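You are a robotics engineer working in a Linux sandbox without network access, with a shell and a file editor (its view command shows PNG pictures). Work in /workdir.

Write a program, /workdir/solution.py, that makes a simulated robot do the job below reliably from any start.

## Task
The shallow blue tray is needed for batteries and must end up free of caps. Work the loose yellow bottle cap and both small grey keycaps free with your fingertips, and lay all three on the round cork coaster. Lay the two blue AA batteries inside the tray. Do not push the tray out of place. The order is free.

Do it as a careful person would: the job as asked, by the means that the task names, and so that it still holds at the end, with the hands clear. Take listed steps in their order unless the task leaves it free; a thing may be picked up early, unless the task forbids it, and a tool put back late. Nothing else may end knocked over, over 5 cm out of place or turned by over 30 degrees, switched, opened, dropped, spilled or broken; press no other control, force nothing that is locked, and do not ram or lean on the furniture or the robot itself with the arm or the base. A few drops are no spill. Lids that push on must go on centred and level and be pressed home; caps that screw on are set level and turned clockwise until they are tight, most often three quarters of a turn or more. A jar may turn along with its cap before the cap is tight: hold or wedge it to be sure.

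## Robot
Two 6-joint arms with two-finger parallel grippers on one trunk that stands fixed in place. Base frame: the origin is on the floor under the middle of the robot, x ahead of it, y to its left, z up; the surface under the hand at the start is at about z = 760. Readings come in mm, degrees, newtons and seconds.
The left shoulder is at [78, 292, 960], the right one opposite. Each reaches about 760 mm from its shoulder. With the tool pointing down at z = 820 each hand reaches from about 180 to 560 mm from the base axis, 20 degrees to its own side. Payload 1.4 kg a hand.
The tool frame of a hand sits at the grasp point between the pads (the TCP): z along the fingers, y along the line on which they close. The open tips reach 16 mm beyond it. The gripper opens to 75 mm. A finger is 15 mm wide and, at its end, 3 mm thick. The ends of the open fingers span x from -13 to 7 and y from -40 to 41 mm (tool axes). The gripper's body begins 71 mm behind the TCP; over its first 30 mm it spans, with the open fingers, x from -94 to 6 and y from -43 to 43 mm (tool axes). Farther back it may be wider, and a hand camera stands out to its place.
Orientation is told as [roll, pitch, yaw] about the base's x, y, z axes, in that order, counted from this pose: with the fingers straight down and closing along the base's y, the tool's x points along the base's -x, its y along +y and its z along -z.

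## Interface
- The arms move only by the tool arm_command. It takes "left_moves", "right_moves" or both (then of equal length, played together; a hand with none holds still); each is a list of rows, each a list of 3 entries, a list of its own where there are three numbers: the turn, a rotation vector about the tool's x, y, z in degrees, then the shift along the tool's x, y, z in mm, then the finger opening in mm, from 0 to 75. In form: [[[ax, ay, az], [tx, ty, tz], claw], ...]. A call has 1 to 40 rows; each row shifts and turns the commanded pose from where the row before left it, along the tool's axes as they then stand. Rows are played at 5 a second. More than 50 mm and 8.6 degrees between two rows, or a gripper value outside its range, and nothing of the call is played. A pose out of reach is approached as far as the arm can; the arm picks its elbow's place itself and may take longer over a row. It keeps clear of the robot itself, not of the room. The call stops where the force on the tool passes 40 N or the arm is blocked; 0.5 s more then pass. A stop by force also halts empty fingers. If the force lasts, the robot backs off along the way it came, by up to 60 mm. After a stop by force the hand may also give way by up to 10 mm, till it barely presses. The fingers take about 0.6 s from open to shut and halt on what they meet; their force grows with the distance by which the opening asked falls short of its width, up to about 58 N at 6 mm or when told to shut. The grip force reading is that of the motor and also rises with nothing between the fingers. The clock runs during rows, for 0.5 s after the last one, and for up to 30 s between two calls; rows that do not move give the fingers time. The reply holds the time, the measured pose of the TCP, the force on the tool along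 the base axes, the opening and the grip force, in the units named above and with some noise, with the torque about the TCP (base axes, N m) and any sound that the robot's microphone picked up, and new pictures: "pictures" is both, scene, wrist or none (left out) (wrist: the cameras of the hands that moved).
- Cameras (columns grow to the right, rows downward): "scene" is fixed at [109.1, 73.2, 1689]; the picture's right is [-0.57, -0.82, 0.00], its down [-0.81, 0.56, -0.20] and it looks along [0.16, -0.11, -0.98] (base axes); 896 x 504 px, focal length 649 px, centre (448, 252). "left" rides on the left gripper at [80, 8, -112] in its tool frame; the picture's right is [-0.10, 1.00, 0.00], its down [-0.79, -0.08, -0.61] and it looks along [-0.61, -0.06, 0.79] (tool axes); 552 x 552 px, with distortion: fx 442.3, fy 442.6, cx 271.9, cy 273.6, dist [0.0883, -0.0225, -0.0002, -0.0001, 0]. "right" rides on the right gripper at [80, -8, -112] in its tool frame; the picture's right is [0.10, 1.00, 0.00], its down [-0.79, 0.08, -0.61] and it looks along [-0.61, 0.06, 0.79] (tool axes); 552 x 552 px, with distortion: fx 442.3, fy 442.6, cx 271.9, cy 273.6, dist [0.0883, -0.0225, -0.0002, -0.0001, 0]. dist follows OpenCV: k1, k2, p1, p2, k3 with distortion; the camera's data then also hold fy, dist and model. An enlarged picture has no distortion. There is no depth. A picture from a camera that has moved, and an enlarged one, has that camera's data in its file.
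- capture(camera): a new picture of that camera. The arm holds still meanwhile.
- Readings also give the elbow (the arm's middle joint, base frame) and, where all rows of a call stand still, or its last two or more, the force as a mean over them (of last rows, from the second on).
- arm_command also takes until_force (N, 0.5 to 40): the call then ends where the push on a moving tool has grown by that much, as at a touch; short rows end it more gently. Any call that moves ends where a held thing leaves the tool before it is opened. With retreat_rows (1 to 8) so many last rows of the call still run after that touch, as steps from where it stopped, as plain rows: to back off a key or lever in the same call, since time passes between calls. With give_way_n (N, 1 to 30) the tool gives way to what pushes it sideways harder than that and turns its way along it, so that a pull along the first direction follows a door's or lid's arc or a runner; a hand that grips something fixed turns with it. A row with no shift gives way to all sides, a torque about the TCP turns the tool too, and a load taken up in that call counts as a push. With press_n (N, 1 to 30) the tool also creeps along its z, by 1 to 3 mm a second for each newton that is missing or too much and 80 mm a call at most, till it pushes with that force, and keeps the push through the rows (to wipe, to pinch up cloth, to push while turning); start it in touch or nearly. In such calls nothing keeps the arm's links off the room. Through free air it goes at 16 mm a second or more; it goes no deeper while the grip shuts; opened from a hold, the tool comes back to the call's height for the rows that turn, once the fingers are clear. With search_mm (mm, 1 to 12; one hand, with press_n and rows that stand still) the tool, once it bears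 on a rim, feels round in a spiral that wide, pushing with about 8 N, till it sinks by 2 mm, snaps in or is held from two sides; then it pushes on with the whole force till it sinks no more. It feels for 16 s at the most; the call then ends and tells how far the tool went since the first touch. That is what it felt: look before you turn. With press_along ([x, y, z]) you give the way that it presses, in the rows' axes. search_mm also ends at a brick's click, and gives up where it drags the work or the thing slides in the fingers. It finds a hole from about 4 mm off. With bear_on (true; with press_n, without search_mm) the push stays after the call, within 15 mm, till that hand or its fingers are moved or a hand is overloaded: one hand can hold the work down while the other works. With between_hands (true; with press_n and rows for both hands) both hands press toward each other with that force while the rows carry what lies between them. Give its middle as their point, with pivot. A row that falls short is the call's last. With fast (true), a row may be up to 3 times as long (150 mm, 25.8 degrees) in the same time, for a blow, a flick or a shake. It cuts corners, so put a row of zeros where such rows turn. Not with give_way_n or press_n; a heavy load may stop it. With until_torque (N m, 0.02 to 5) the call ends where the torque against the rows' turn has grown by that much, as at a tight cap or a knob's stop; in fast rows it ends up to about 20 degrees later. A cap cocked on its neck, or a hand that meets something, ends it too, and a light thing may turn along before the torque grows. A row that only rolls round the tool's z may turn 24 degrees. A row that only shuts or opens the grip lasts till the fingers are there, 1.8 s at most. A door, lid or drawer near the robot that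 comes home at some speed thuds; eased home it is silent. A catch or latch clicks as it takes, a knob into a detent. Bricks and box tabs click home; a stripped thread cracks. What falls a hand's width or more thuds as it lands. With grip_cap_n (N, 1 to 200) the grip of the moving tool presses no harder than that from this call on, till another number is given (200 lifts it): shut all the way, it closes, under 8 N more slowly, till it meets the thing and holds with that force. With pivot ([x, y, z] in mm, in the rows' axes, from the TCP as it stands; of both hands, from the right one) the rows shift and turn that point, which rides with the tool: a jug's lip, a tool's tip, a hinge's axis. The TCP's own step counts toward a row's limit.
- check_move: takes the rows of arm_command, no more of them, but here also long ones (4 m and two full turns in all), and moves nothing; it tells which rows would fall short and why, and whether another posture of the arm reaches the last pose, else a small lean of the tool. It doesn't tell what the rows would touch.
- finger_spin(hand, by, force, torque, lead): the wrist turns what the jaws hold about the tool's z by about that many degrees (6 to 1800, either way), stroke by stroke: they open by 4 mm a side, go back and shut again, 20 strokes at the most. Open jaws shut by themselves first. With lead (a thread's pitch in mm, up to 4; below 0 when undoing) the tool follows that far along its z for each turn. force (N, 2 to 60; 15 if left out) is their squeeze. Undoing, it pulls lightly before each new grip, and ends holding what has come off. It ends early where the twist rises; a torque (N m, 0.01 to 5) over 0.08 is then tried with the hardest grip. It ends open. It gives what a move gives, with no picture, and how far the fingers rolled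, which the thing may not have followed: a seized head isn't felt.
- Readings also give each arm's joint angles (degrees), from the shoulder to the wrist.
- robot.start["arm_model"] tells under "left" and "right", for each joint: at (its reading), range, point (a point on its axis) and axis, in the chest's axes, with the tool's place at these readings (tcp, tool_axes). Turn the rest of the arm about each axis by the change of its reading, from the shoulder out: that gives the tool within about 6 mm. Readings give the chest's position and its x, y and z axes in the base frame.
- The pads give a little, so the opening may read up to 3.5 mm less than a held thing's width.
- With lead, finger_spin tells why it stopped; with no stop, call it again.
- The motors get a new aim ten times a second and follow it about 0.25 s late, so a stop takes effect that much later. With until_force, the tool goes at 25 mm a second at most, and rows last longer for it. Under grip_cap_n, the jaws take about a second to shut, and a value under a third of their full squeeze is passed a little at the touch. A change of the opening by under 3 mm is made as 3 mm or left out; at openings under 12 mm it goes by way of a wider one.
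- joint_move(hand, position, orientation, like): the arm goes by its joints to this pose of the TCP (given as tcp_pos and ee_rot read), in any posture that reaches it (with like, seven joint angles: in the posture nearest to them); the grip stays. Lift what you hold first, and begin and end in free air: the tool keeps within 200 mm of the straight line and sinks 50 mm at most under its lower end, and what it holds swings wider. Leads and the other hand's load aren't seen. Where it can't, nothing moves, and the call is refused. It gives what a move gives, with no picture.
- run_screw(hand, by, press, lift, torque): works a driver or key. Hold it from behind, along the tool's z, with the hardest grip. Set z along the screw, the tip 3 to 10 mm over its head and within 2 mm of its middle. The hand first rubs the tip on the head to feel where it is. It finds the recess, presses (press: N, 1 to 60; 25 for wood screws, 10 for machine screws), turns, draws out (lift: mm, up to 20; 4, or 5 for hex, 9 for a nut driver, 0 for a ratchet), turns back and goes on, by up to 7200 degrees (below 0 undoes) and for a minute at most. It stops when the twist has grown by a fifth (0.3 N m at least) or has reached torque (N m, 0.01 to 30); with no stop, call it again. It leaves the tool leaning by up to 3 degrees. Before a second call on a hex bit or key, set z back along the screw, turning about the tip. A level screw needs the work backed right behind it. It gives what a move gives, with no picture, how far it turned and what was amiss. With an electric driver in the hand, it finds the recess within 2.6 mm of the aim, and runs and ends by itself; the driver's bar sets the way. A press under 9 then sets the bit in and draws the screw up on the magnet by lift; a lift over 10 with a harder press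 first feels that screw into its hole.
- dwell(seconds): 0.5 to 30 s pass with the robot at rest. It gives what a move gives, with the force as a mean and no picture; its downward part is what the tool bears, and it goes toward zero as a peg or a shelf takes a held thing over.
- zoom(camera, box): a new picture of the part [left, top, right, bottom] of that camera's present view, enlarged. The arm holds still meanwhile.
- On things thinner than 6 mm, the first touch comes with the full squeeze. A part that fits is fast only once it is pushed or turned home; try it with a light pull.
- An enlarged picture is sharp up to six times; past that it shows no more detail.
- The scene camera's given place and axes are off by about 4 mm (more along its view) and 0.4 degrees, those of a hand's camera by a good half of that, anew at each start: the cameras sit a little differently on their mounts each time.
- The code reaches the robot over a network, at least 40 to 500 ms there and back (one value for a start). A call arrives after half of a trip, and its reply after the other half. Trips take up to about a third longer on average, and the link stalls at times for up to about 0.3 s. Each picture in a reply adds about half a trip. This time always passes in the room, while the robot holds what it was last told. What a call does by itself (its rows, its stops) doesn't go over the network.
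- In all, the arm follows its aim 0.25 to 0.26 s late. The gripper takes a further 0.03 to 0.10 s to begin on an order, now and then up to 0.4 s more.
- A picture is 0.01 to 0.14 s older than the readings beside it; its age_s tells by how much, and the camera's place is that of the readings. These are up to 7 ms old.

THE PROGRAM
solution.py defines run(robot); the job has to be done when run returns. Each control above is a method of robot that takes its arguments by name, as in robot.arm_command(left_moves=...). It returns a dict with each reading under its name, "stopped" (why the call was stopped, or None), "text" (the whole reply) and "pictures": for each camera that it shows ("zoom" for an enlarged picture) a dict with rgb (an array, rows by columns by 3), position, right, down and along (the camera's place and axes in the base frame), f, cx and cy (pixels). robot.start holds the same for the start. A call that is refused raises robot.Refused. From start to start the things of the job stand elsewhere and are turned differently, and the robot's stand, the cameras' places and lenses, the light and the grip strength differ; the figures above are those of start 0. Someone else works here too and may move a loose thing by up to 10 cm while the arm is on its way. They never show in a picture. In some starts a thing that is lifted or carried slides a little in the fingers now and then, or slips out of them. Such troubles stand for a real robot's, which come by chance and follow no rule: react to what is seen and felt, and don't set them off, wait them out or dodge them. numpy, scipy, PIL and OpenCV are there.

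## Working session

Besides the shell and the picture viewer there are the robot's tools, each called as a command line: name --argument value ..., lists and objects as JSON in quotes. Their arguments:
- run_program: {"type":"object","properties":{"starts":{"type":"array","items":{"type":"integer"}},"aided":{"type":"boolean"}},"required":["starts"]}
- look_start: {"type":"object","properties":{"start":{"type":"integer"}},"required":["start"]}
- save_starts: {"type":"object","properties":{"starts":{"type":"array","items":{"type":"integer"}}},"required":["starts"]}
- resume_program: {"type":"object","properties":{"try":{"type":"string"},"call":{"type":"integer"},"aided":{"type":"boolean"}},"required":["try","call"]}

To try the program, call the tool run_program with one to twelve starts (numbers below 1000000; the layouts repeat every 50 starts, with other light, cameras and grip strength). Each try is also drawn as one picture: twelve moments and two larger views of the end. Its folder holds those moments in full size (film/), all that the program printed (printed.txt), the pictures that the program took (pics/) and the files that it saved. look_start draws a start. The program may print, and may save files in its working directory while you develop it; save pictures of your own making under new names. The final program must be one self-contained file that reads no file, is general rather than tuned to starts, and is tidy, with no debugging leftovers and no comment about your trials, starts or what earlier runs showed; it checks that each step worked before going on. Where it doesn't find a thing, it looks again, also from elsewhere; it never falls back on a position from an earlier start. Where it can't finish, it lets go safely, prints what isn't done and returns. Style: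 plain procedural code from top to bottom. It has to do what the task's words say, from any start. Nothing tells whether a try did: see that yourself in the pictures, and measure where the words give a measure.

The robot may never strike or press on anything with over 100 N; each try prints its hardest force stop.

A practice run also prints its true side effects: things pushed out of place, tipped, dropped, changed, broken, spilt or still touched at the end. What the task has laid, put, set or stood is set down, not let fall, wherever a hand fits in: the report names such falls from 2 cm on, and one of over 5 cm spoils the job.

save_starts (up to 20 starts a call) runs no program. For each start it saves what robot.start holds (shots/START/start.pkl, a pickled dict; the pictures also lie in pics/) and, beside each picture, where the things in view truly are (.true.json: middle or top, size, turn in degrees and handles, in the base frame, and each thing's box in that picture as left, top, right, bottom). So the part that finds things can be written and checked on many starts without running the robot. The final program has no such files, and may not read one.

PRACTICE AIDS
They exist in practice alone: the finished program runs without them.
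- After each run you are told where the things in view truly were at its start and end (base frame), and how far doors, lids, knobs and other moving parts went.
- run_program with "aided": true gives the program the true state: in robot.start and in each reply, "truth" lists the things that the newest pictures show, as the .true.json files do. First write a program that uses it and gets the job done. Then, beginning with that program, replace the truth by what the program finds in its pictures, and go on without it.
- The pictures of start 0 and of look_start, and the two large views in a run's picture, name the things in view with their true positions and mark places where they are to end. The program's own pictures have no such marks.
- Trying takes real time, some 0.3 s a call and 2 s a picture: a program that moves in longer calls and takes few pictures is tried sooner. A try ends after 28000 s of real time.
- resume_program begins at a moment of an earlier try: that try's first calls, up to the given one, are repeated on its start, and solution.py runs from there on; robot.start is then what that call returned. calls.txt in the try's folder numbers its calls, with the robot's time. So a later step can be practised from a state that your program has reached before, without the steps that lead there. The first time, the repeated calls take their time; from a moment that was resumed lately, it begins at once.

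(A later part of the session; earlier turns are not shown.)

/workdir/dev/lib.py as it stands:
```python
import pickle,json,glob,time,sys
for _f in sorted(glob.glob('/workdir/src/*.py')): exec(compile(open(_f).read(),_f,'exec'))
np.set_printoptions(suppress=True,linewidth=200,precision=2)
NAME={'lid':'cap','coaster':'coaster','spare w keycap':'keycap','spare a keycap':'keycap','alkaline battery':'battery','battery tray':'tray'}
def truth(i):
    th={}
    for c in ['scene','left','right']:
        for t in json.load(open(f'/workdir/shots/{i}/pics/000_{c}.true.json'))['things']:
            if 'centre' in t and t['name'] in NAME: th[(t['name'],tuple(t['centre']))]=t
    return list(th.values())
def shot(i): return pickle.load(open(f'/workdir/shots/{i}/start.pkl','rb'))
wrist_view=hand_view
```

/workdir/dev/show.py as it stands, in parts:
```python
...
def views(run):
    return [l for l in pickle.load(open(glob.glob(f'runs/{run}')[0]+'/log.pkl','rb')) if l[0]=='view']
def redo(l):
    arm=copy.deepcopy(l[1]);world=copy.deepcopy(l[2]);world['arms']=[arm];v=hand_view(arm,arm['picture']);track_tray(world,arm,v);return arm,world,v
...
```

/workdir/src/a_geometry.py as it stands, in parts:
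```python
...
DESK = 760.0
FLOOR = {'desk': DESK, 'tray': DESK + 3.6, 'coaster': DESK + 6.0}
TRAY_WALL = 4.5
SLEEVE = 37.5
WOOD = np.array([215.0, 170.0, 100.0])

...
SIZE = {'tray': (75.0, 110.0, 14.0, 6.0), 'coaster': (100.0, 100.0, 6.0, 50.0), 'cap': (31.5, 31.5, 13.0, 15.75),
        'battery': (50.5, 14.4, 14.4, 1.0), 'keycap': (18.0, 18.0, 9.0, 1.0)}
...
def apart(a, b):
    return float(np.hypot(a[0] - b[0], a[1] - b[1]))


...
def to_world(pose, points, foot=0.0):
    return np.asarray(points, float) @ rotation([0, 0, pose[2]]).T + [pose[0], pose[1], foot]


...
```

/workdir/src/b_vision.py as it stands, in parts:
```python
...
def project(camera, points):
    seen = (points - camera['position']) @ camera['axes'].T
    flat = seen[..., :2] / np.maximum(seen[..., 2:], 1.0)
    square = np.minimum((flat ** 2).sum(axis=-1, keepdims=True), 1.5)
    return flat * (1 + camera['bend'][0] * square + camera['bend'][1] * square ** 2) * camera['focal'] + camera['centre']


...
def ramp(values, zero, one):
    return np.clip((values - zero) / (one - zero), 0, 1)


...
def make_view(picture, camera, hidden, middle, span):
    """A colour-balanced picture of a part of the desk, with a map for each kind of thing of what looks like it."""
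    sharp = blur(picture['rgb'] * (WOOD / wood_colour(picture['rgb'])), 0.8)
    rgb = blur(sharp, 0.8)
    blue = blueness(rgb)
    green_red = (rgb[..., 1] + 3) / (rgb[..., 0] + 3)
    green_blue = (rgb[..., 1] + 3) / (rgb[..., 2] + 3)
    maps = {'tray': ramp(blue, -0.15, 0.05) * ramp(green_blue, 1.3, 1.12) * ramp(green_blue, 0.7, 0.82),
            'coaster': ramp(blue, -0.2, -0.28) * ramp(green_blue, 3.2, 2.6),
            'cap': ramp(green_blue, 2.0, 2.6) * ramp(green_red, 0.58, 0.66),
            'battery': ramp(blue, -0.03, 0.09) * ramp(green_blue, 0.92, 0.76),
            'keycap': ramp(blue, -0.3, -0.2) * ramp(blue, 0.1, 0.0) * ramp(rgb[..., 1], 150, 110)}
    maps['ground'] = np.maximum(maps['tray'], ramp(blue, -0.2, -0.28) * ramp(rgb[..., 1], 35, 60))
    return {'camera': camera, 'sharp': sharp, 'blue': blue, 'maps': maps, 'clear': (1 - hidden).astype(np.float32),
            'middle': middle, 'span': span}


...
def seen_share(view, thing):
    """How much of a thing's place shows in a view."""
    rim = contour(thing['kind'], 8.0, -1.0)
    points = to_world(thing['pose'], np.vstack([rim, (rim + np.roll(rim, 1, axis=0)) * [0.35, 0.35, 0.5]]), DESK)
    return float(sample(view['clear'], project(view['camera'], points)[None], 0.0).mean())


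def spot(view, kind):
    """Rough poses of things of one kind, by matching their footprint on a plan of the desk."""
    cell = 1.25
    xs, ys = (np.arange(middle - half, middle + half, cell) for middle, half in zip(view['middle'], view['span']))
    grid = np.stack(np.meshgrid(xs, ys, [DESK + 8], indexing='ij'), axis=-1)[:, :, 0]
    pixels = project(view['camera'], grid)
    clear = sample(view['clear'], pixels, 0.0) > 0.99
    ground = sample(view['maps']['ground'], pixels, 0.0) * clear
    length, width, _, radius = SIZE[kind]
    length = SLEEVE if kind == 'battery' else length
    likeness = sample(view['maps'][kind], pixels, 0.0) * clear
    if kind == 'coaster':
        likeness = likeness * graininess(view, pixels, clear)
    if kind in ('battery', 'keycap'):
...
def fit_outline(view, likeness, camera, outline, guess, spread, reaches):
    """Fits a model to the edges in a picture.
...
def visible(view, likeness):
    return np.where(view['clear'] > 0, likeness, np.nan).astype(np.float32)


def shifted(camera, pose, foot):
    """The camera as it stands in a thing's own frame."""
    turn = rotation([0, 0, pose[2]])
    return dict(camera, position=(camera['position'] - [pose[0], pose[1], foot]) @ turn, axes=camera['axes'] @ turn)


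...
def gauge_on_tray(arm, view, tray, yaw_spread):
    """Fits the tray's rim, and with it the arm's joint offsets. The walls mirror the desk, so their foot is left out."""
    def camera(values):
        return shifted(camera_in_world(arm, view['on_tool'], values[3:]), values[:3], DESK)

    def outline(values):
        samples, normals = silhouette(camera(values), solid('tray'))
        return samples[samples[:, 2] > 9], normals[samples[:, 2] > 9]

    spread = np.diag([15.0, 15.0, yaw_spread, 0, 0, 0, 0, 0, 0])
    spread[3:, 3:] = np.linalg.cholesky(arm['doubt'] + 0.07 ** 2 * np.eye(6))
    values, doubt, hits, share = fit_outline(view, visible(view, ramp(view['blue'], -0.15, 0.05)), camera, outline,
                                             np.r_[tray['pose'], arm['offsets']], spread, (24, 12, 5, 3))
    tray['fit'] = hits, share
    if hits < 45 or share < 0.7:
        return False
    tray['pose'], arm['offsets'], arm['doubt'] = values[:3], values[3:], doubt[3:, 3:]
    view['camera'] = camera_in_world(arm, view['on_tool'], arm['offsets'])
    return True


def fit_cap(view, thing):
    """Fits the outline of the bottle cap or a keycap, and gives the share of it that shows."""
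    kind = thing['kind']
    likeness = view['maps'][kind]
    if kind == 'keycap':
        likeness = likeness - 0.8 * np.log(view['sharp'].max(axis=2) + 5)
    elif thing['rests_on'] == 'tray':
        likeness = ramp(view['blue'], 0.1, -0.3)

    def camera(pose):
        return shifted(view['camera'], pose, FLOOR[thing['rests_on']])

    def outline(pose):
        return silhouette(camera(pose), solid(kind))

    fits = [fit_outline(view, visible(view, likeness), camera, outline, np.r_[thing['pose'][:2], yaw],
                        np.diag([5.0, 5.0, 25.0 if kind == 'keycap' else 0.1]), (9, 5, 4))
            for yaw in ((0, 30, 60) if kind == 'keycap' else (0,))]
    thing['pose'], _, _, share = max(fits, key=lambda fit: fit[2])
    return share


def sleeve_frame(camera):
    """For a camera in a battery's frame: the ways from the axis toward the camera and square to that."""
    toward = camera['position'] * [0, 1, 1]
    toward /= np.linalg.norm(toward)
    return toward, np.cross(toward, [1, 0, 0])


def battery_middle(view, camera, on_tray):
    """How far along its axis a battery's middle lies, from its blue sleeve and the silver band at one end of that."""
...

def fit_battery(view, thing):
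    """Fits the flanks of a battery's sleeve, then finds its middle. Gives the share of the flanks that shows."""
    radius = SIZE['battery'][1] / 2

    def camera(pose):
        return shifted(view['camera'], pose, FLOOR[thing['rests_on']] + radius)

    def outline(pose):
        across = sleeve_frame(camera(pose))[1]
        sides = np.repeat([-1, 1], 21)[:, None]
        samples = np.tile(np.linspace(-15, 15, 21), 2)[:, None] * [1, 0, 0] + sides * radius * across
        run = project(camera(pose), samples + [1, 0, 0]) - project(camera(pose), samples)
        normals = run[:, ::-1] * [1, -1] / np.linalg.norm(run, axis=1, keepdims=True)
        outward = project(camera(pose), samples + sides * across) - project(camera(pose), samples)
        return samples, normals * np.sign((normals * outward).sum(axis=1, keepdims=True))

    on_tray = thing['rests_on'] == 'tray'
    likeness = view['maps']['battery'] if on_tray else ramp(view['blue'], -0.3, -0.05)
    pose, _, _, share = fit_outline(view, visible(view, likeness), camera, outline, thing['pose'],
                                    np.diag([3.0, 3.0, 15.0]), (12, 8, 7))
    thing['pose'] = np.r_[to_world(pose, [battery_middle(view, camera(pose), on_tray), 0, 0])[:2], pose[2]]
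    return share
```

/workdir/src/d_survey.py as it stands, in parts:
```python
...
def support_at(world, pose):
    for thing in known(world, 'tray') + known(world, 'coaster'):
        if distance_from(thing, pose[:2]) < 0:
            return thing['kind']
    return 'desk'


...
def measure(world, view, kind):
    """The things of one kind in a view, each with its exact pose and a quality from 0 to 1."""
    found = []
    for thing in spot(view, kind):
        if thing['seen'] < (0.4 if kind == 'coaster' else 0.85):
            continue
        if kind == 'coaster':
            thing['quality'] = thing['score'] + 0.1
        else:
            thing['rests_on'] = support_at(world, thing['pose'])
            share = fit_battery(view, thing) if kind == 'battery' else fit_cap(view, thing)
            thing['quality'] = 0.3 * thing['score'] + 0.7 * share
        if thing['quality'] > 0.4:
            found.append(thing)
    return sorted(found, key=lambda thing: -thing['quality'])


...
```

View /workdir/dev/v.png

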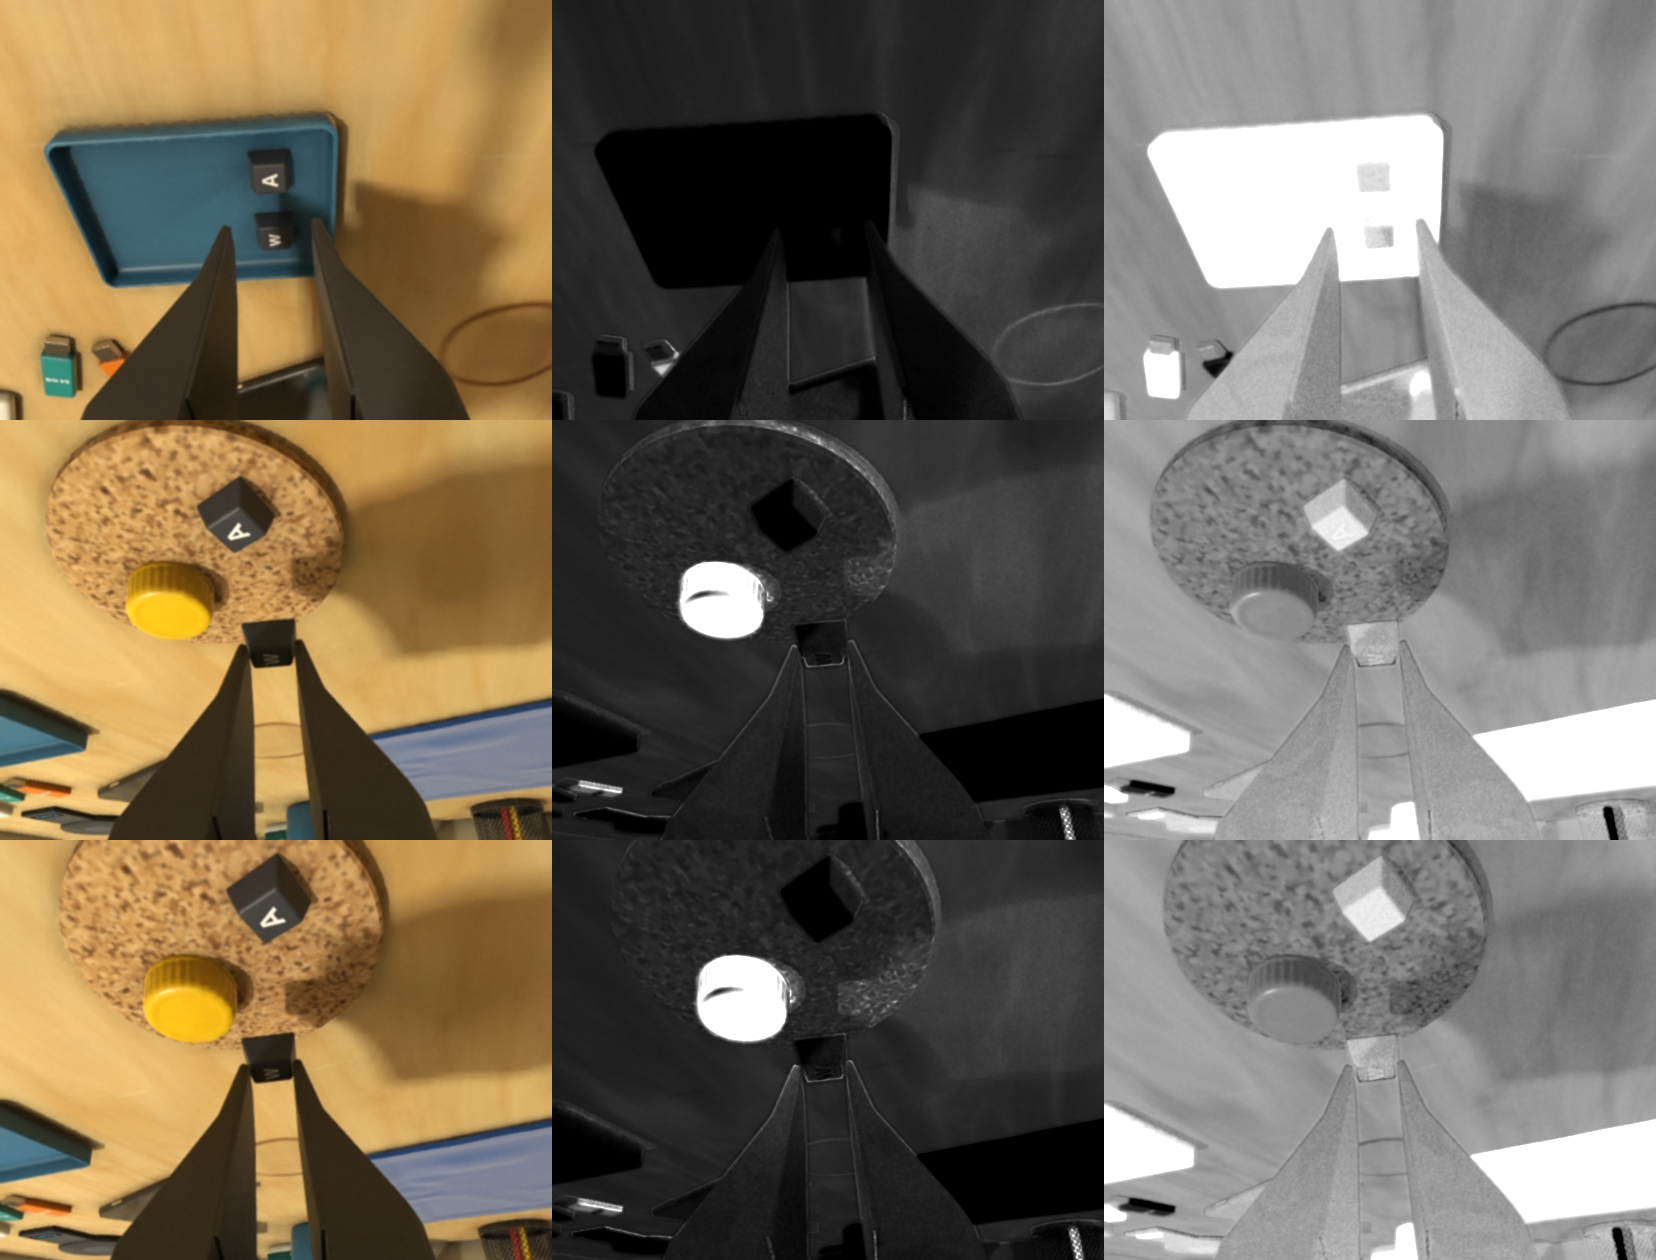

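```bash
cd /workdir && cp -r src dev/src_v1 && python - <<'E'
import re
p='src/b_vision.py';s=open(p).read()
s=s.replace("""    return {'camera': camera, 'sharp': sharp, 'blue': blue, 'maps': maps, 'clear': (1 - hidden).astype(np.float32),
            'middle': middle, 'span': span}""","""    return {'camera': camera, 'sharp': sharp, 'blue': blue, 'yellow': ramp(green_blue, 2.4, 4.2), 'maps': maps,
            'clear': (1 - hidden).astype(np.float32), 'middle': middle, 'span': span}""")
s=s.replace("""    grid = np.stack(np.meshgrid(xs, ys, [DESK + 8], indexing='ij'), axis=-1)[:, :, 0]
""","""    level = DESK + (3 if kind == 'coaster' else 9)
    grid = np.stack(np.meshgrid(xs, ys, [level], indexing='ij'), axis=-1)[:, :, 0]
""")
s=s.replace("""    likeness = view['maps'][kind]
    if kind == 'keycap':
        likeness = likeness - 0.8 * np.log(view['sharp'].max(axis=2) + 5)
    elif thing['rests_on'] == 'tray':
        likeness = ramp(view['blue'], 0.1, -0.3)
""","""    if kind == 'keycap':
        likeness = view['maps'][kind] - 0.8 * np.log(view['sharp'].max(axis=2) + 5)
    else:
        likeness = ramp(view['blue'], 0.1, -0.3) if thing['rests_on'] == 'tray' else view['yellow']
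""")
old=s[s.index("def fit_battery"):]
new='''def fit_battery(view, thing):
    """Fits the flanks of a battery's sleeve, then finds its middle. Gives the share of the flanks that shows.

    The flanks mirror their surroundings, so the sleeve's seeming radius is fitted along with the pose.
    """
    radius = SIZE['battery'][1] / 2

    def camera(values):
        return shifted(view['camera'], values[:3], FLOOR[thing['rests_on']] + radius)

    def outline(values):
        seen_from = camera(values)
        across = sleeve_frame(seen_from)[1]
        sides = np.repeat([-1, 1], 21)[:, None]
        samples = np.tile(np.linspace(-13, 13, 21), 2)[:, None] * [1, 0, 0] + sides * radius * across
        run = project(seen_from, samples + [1, 0, 0]) - project(seen_from, samples)
        normals = run[:, ::-1] * [1, -1] / np.linalg.norm(run, axis=1, keepdims=True)
        outward = project(seen_from, samples + sides * across) - project(seen_from, samples)
        return samples, normals * np.sign((normals * outward).sum(axis=1, keepdims=True))

    on_tray = thing['rests_on'] == 'tray'
    likeness = view['maps']['battery'] if on_tray else ramp(view['blue'], -0.3, -0.05)
    zoom = max(1.0, 200 / np.linalg.norm(camera(thing['pose'])['position']))
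    pose, _, _, share = fit_outline(view, visible(view, likeness), camera, outline, thing['pose'],
                                    np.diag([3.0, 3.0, 15.0]), zoom * np.array([12, 8, 7]))
    thing['pose'] = np.r_[to_world(pose, [battery_middle(view, camera(pose), on_tray), 0, 0])[:2], pose[2]]
    return share
'''
new=new.replace('''shows.

    The flanks mirror their surroundings, so the sleeve's seeming radius is fitted along with the pose.
    """''','''shows."""''').replace("def camera(values):\n        return shifted(view['camera'], values[:3],","def camera(pose):\n        return shifted(view['camera'], pose,").replace("def outline(values):\n        seen_from = camera(values)","def outline(pose):\n        seen_from = camera(pose)")
s=s.replace(old,new)
s=s.replace("    tray['fit'] = hits, share\n","")
open(p,'w').write(s)
E
python dev/show.py 007*:3 007*:22 007*:23 007*:27 007*:33 007*:35
```

```text
007*:3 bat[482, -34, -87] q0.61 s0.27 a0.97 v1.00; bat[591, 222, 5] q0.45 s0.33 a0.74 v1.00; cap[454, -22, 0] q0.98 s0.94 a1.00 v1.00; key[437, 31, 92] q0.94 s0.79 a1.00 v1.00; key[467, 32, 3] q0.93 s0.89 a1.00 v1.00; key[552, -98, 75] q0.41 s0.31 a0.73 v0.92
007*:22 coa[370, 216, 0] q0.53 s0.43 a0.73 v0.89; bat[571, 301, -82] q0.51 s0.53 a0.74 v1.00; key[351, 239, 20] q0.70 s0.71 a1.00 v1.00; key[473, 70, 2] q0.59 s0.55 a0.61 v1.00; key[439, 69, 2] q0.50 s0.42 a0.22 v1.00
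007*:23 coa[373, 215, 0] q0.60 s0.50 a0.66 v0.80; bat[572, 289, -84] q0.51 s0.54 a0.81 v1.00; key[352, 237, 15] q0.74 s0.73 a0.91 v1.00; key[433, 67, 90] q0.61 s0.60 a0.44 v0.88; key[461, 68, 90] q0.57 s0.59 a0.73 v1.00; key[473, 68, 4] q0.52 s0.28 a0.79 v1.00
007*:27 bat[416, -222, -48] q0.66 s0.54 a0.68 v1.00
007*:33 bat[289, -122, -41] q0.46 s0.37 a0.70 v1.00; key[232, -172, 6] q0.44 s0.50 a0.38 v0.88
007*:35 coa[385, 208, 0] q0.60 s0.50 a0.59 v0.55; bat[460, 27, 2] q0.89 s0.63 a0.95 v1.00; bat[458, -17, 1] q0.69 s0.47 a0.74 v0.88; bat[600, 228, 5] q0.45 s0.32 a0.96 v1.00; key[394, 217, -15] q0.80 s0.64 a0.82 v1.00
```

View /workdir/dev/v.png

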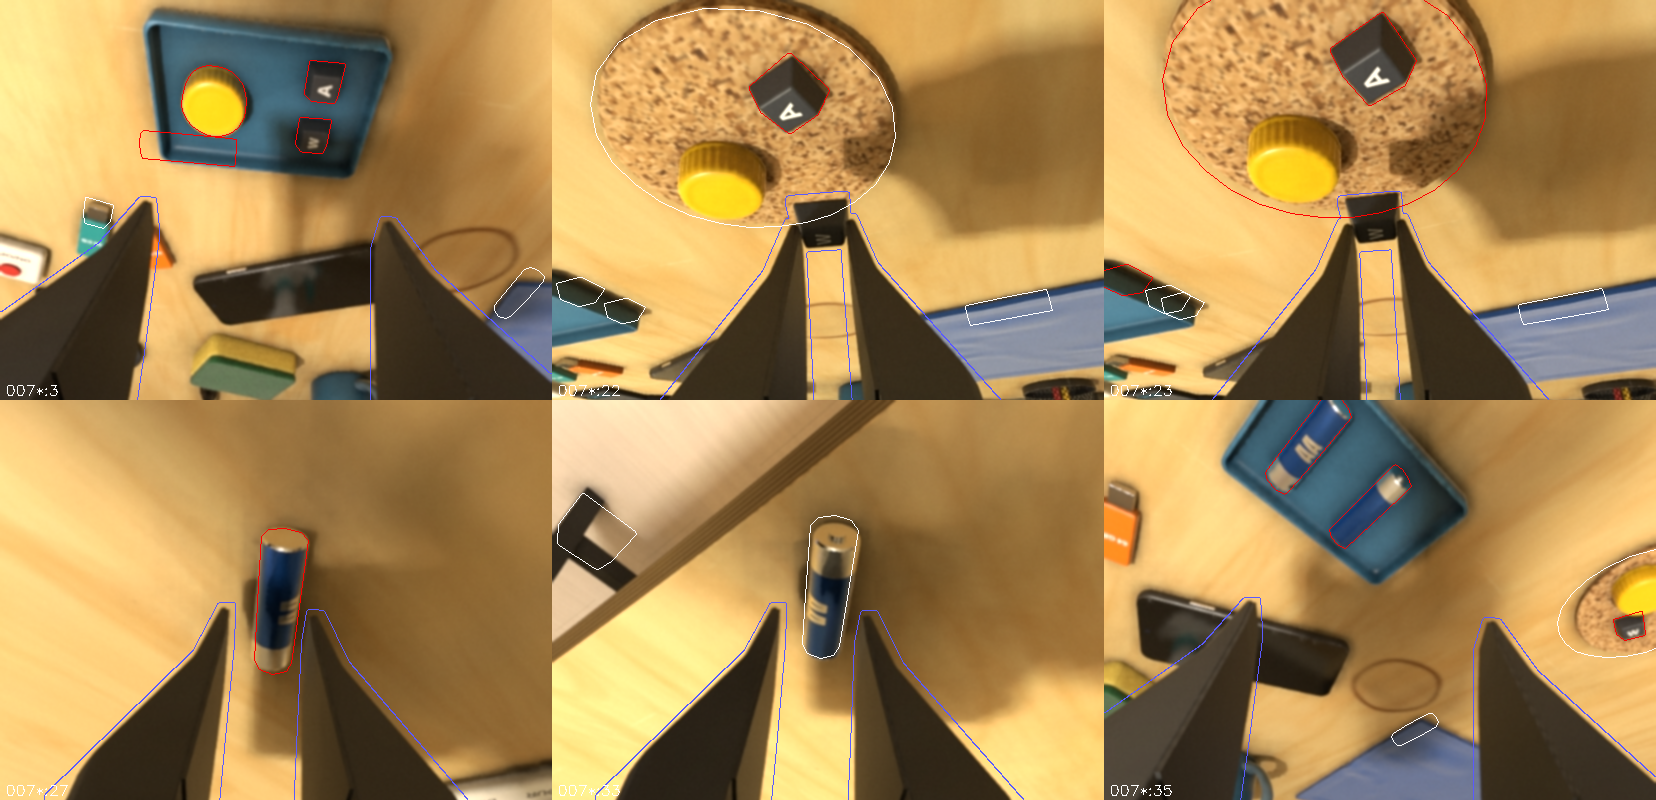

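```bash
cd /workdir && cat > dev/c2.py <<'E'
exec(open('dev/show.py').read().split("if __name__")[0])
V=views('007*');ims=[]
for k in (22,23):
    arm,world,v=redo(V[k]);print([(np.round(t['pose']),round(t['score'],2),round(t['seen'],2)) for t in spot(v,'cap')])
    ims.append(np.dstack([v['maps']['cap'][:400]*255]*3))
for k in (27,33):
    arm,world,v=redo(V[k]);c=(slice(100,300),slice(200,338))
    ims.append(np.hstack([cv2.resize(x[c],(276,400)) for x in (np.clip(v['sharp'],0,255),np.dstack([ramp(v['blue'],-.6,.4)*255]*3))]))
cv2.imwrite('dev/v.png',np.vstack([np.hstack(ims[:2]),np.hstack(ims[2:])])[...,::-1].astype(np.uint8))
E
python dev/c2.py
```

```text
[(array([385., 195.,   0.]), 0.73, 1.0)]
[(array([384., 195.,   0.]), 0.73, 1.0)]
```

View /workdir/dev/v.png

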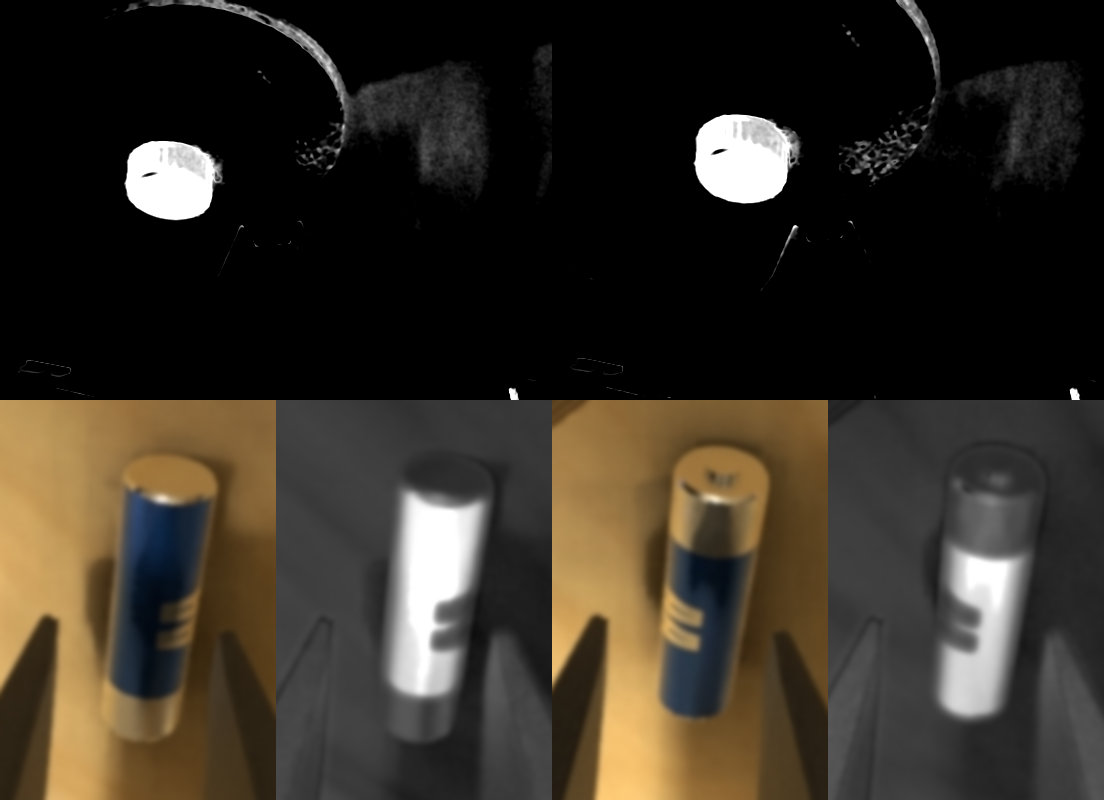

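```bash
cd /workdir && python - <<'E'
p='src/b_vision.py';s=open(p).read()
s=s.replace("""    level = DESK + (3 if kind == 'coaster' else 9)
    grid""","""    level = DESK + 3 if kind == 'coaster' else PLAN_LEVEL
    grid""")
s=s.replace("""def fit_cap(view, thing):""","""def closeness(view, thing):
    \"\"\"How many times larger a thing looks than from the usual distance.\"\"\"
    return max(1.0, 220 / np.linalg.norm(view['camera']['position'] - [*thing['pose'][:2], DESK]))


def fit_cap(view, thing):""")
s=s.replace("""25.0 if kind == 'keycap' else 0.1]), (9, 5, 4))""","""25.0 if kind == 'keycap' else 0.1]), reaches)""")
s=s.replace("""    fits = [fit_outline(view, visible(view, likeness), camera, outline, np.r_""","""    reaches = [9 * closeness(view, thing), 5, 4]
    fits = [fit_outline(view, visible(view, likeness), camera, outline, np.r_""")
s=s.replace("""    zoom = max(1.0, 200 / np.linalg.norm(camera(thing['pose'])['position']))
""","")
s=s.replace("zoom * np.array([12, 8, 7])","closeness(view, thing) * np.array([10, 7, 6])")
s=s.replace("+ sides * radius * across\n","+ sides * SLEEVE_RADIUS * across\n")
open(p,'w').write(s)
p='src/a_geometry.py';s=open(p).read()
s=s.replace("SLEEVE = 37.5\n","PLAN_LEVEL = DESK + 9.0\nSLEEVE = 37.5\nSLEEVE_RADIUS = 6.4\n")
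open(p,'w').write(s)
p='src/d_survey.py';s=open(p).read()
s=s.replace("""            thing['rests_on'] = support_at(world, thing['pose'])
            share""","""            thing['rests_on'] = support_at(world, thing['pose'])
            ray = view['camera']['position'] - [*thing['pose'][:2], PLAN_LEVEL]
            thing['pose'][:2] += ray[:2] / ray[2] * (FLOOR[thing['rests_on']] + SIZE[kind][2] / 2 - PLAN_LEVEL)
            share""")
open(p,'w').write(s)
E
cat > dev/ev.py <<'E'
exec(open('dev/show.py').read().split("if __name__")[0])
# quality of true and false finds near the middle of the logged views
import collections
from multiprocessing import Pool
OVR=[a for a in sys.argv[1:] if '=' in a]
for a in OVR: exec(a)
def one(job):
    run,k,l=job;out=[]
    arm,world,v=redo(l)
    if not arm['gauged'] or not l[3]: return out
    for kind in('coaster','battery','cap','keycap'):
        T=[t for t in l[3] if NAME.get(t['name'])==kind and 'centre' in t]
        F=[f for f in measure(world,v,kind) if apart(f['pose'],v['middle'])<REACH]
        used=set()
        for t in T:
            th={'kind':kind,'pose':np.r_[t['centre'][:2],t['yaw']]}
            near=[f for f in F if apart(f['pose'],th['pose'])<(16 if kind!='keycap' else 13)]
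            used|={id(f) for f in near}
            if apart(th['pose'],v['middle'])<REACH-15 and seen_share(v,th)>(.97 if kind!='coaster' else .6) and t['centre'][2]<785:
                f=near[0] if near else {'quality':0,'score':0,'alone':0,'pose':th['pose']}
                out.append((kind,True,f['quality'],f['score'],f['alone'],f'{run[5:8]}*:{k}'))
        out+=[(kind,False,f['quality'],f['score'],f['alone'],f'{run[5:8]}*:{k}') for f in F if id(f) not in used]
    return out
REACH=globals().get('SIGHT',130)
jobs=[(r,k,l) for a in sys.argv[1:] if '=' not in a for r in sorted(glob.glob('runs/'+a)) for k,l in enumerate(views(r[5:]))]
R=[x for o in Pool(8).map(one,jobs) for x in o]
for kind in('coaster','battery','cap','keycap'):
    for tf in(True,False):
        X=sorted([r for r in R if r[0]==kind and r[1]==tf],key=lambda r:r[2]*(1 if tf else -1))
        print(kind,tf,len(X),'med %.2f'%np.median([x[2] for x in X]) if X else '',' '.join(f'{x[5]} q{x[2]:.2f} s{x[3]:.2f} a{x[4]:.1f};' for x in X[:6]))
E
nproc; export OMP_NUM_THREADS=1 OPENBLAS_NUM_THREADS=1; time python dev/ev.py '007*'; python dev/ev.py '007*' SLEEVE_RADIUS=5.9 | grep batt;  python dev/ev.py '007*' SLEEVE_RADIUS=6.8 | grep batt
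```

```text
2
coaster True 13 med 0.64 007*:39 q0.52 s0.42 a1.0; 007*:22 q0.53 s0.43 a0.7; 007*:19 q0.54 s0.44 a1.0; 007*:37 q0.58 s0.48 a0.8; 007*:23 q0.60 s0.50 a0.7; 007*:36 q0.63 s0.53 a0.9;
coaster False 0  
battery True 7 med 0.74 007*:34 q0.48 s0.43 a1.0; 007*:30 q0.52 s0.57 a1.0; 007*:31 q0.73 s0.50 a1.0; 007*:32 q0.74 s0.53 a0.9; 007*:26 q0.74 s0.54 a0.7; 007*:9 q0.75 s0.61 a1.0;
battery False 3 med 0.43 007*:3 q0.46 s0.27 a1.0; 007*:8 q0.43 s0.26 a1.0; 007*:30 q0.43 s0.25 a0.9;
cap True 17 med 0.82 007*:13 q0.67 s0.95 a1.0; 007*:37 q0.68 s0.80 a1.0; 007*:24 q0.69 s0.95 a1.0; 007*:17 q0.71 s0.96 a1.0; 007*:22 q0.71 s0.73 a1.0; 007*:23 q0.72 s0.73 a0.9;
cap False 0  
keycap True 26 med 0.90 007*:10 q0.00 s0.00 a0.0; 007*:11 q0.00 s0.00 a0.0; 007*:22 q0.70 s0.71 a1.0; 007*:23 q0.73 s0.73 a0.9; 007*:19 q0.74 s0.64 a1.0; 007*:24 q0.74 s0.60 a0.7;
keycap False 7 med 0.43 007*:32 q0.47 s0.59 a0.4; 007*:30 q0.45 s0.29 a1.0; 007*:10 q0.44 s0.42 a0.7; 007*:30 q0.43 s0.27 a1.0; 007*:6 q0.43 s0.55 a0.6; 007*:11 q0.41 s0.53 a0.6;
battery True 7 med 0.70 007*:34 q0.00 s0.00 a0.0; 007*:30 q0.54 s0.57 a1.0; 007*:35 q0.54 s0.63 a1.0; 007*:9 q0.70 s0.61 a1.0; 007*:31 q0.77 s0.50 a1.0; 007*:32 q0.78 s0.53 a0.9;
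battery False 3 med 0.43 007*:3 q0.43 s0.27 a1.0; 007*:8 q0.43 s0.26 a1.0; 007*:30 q0.43 s0.25 a0.9;
battery True 7 med 0.73 007*:31 q0.70 s0.50 a1.0; 007*:32 q0.71 s0.53 a0.9; 007*:30 q0.72 s0.57 a1.0; 007*:26 q0.73 s0.54 a0.7; 007*:9 q0.73 s0.61 a1.0; 007*:34 q0.83 s0.43 a1.0;
battery False 3 med 0.43 007*:3 q0.58 s0.27 a1.0; 007*:8 q0.43 s0.26 a1.0; 007*:30 q0.43 s0.25 a0.9;
real	0m11.456s
user	0m21.158s
sys	0m0.960s
```

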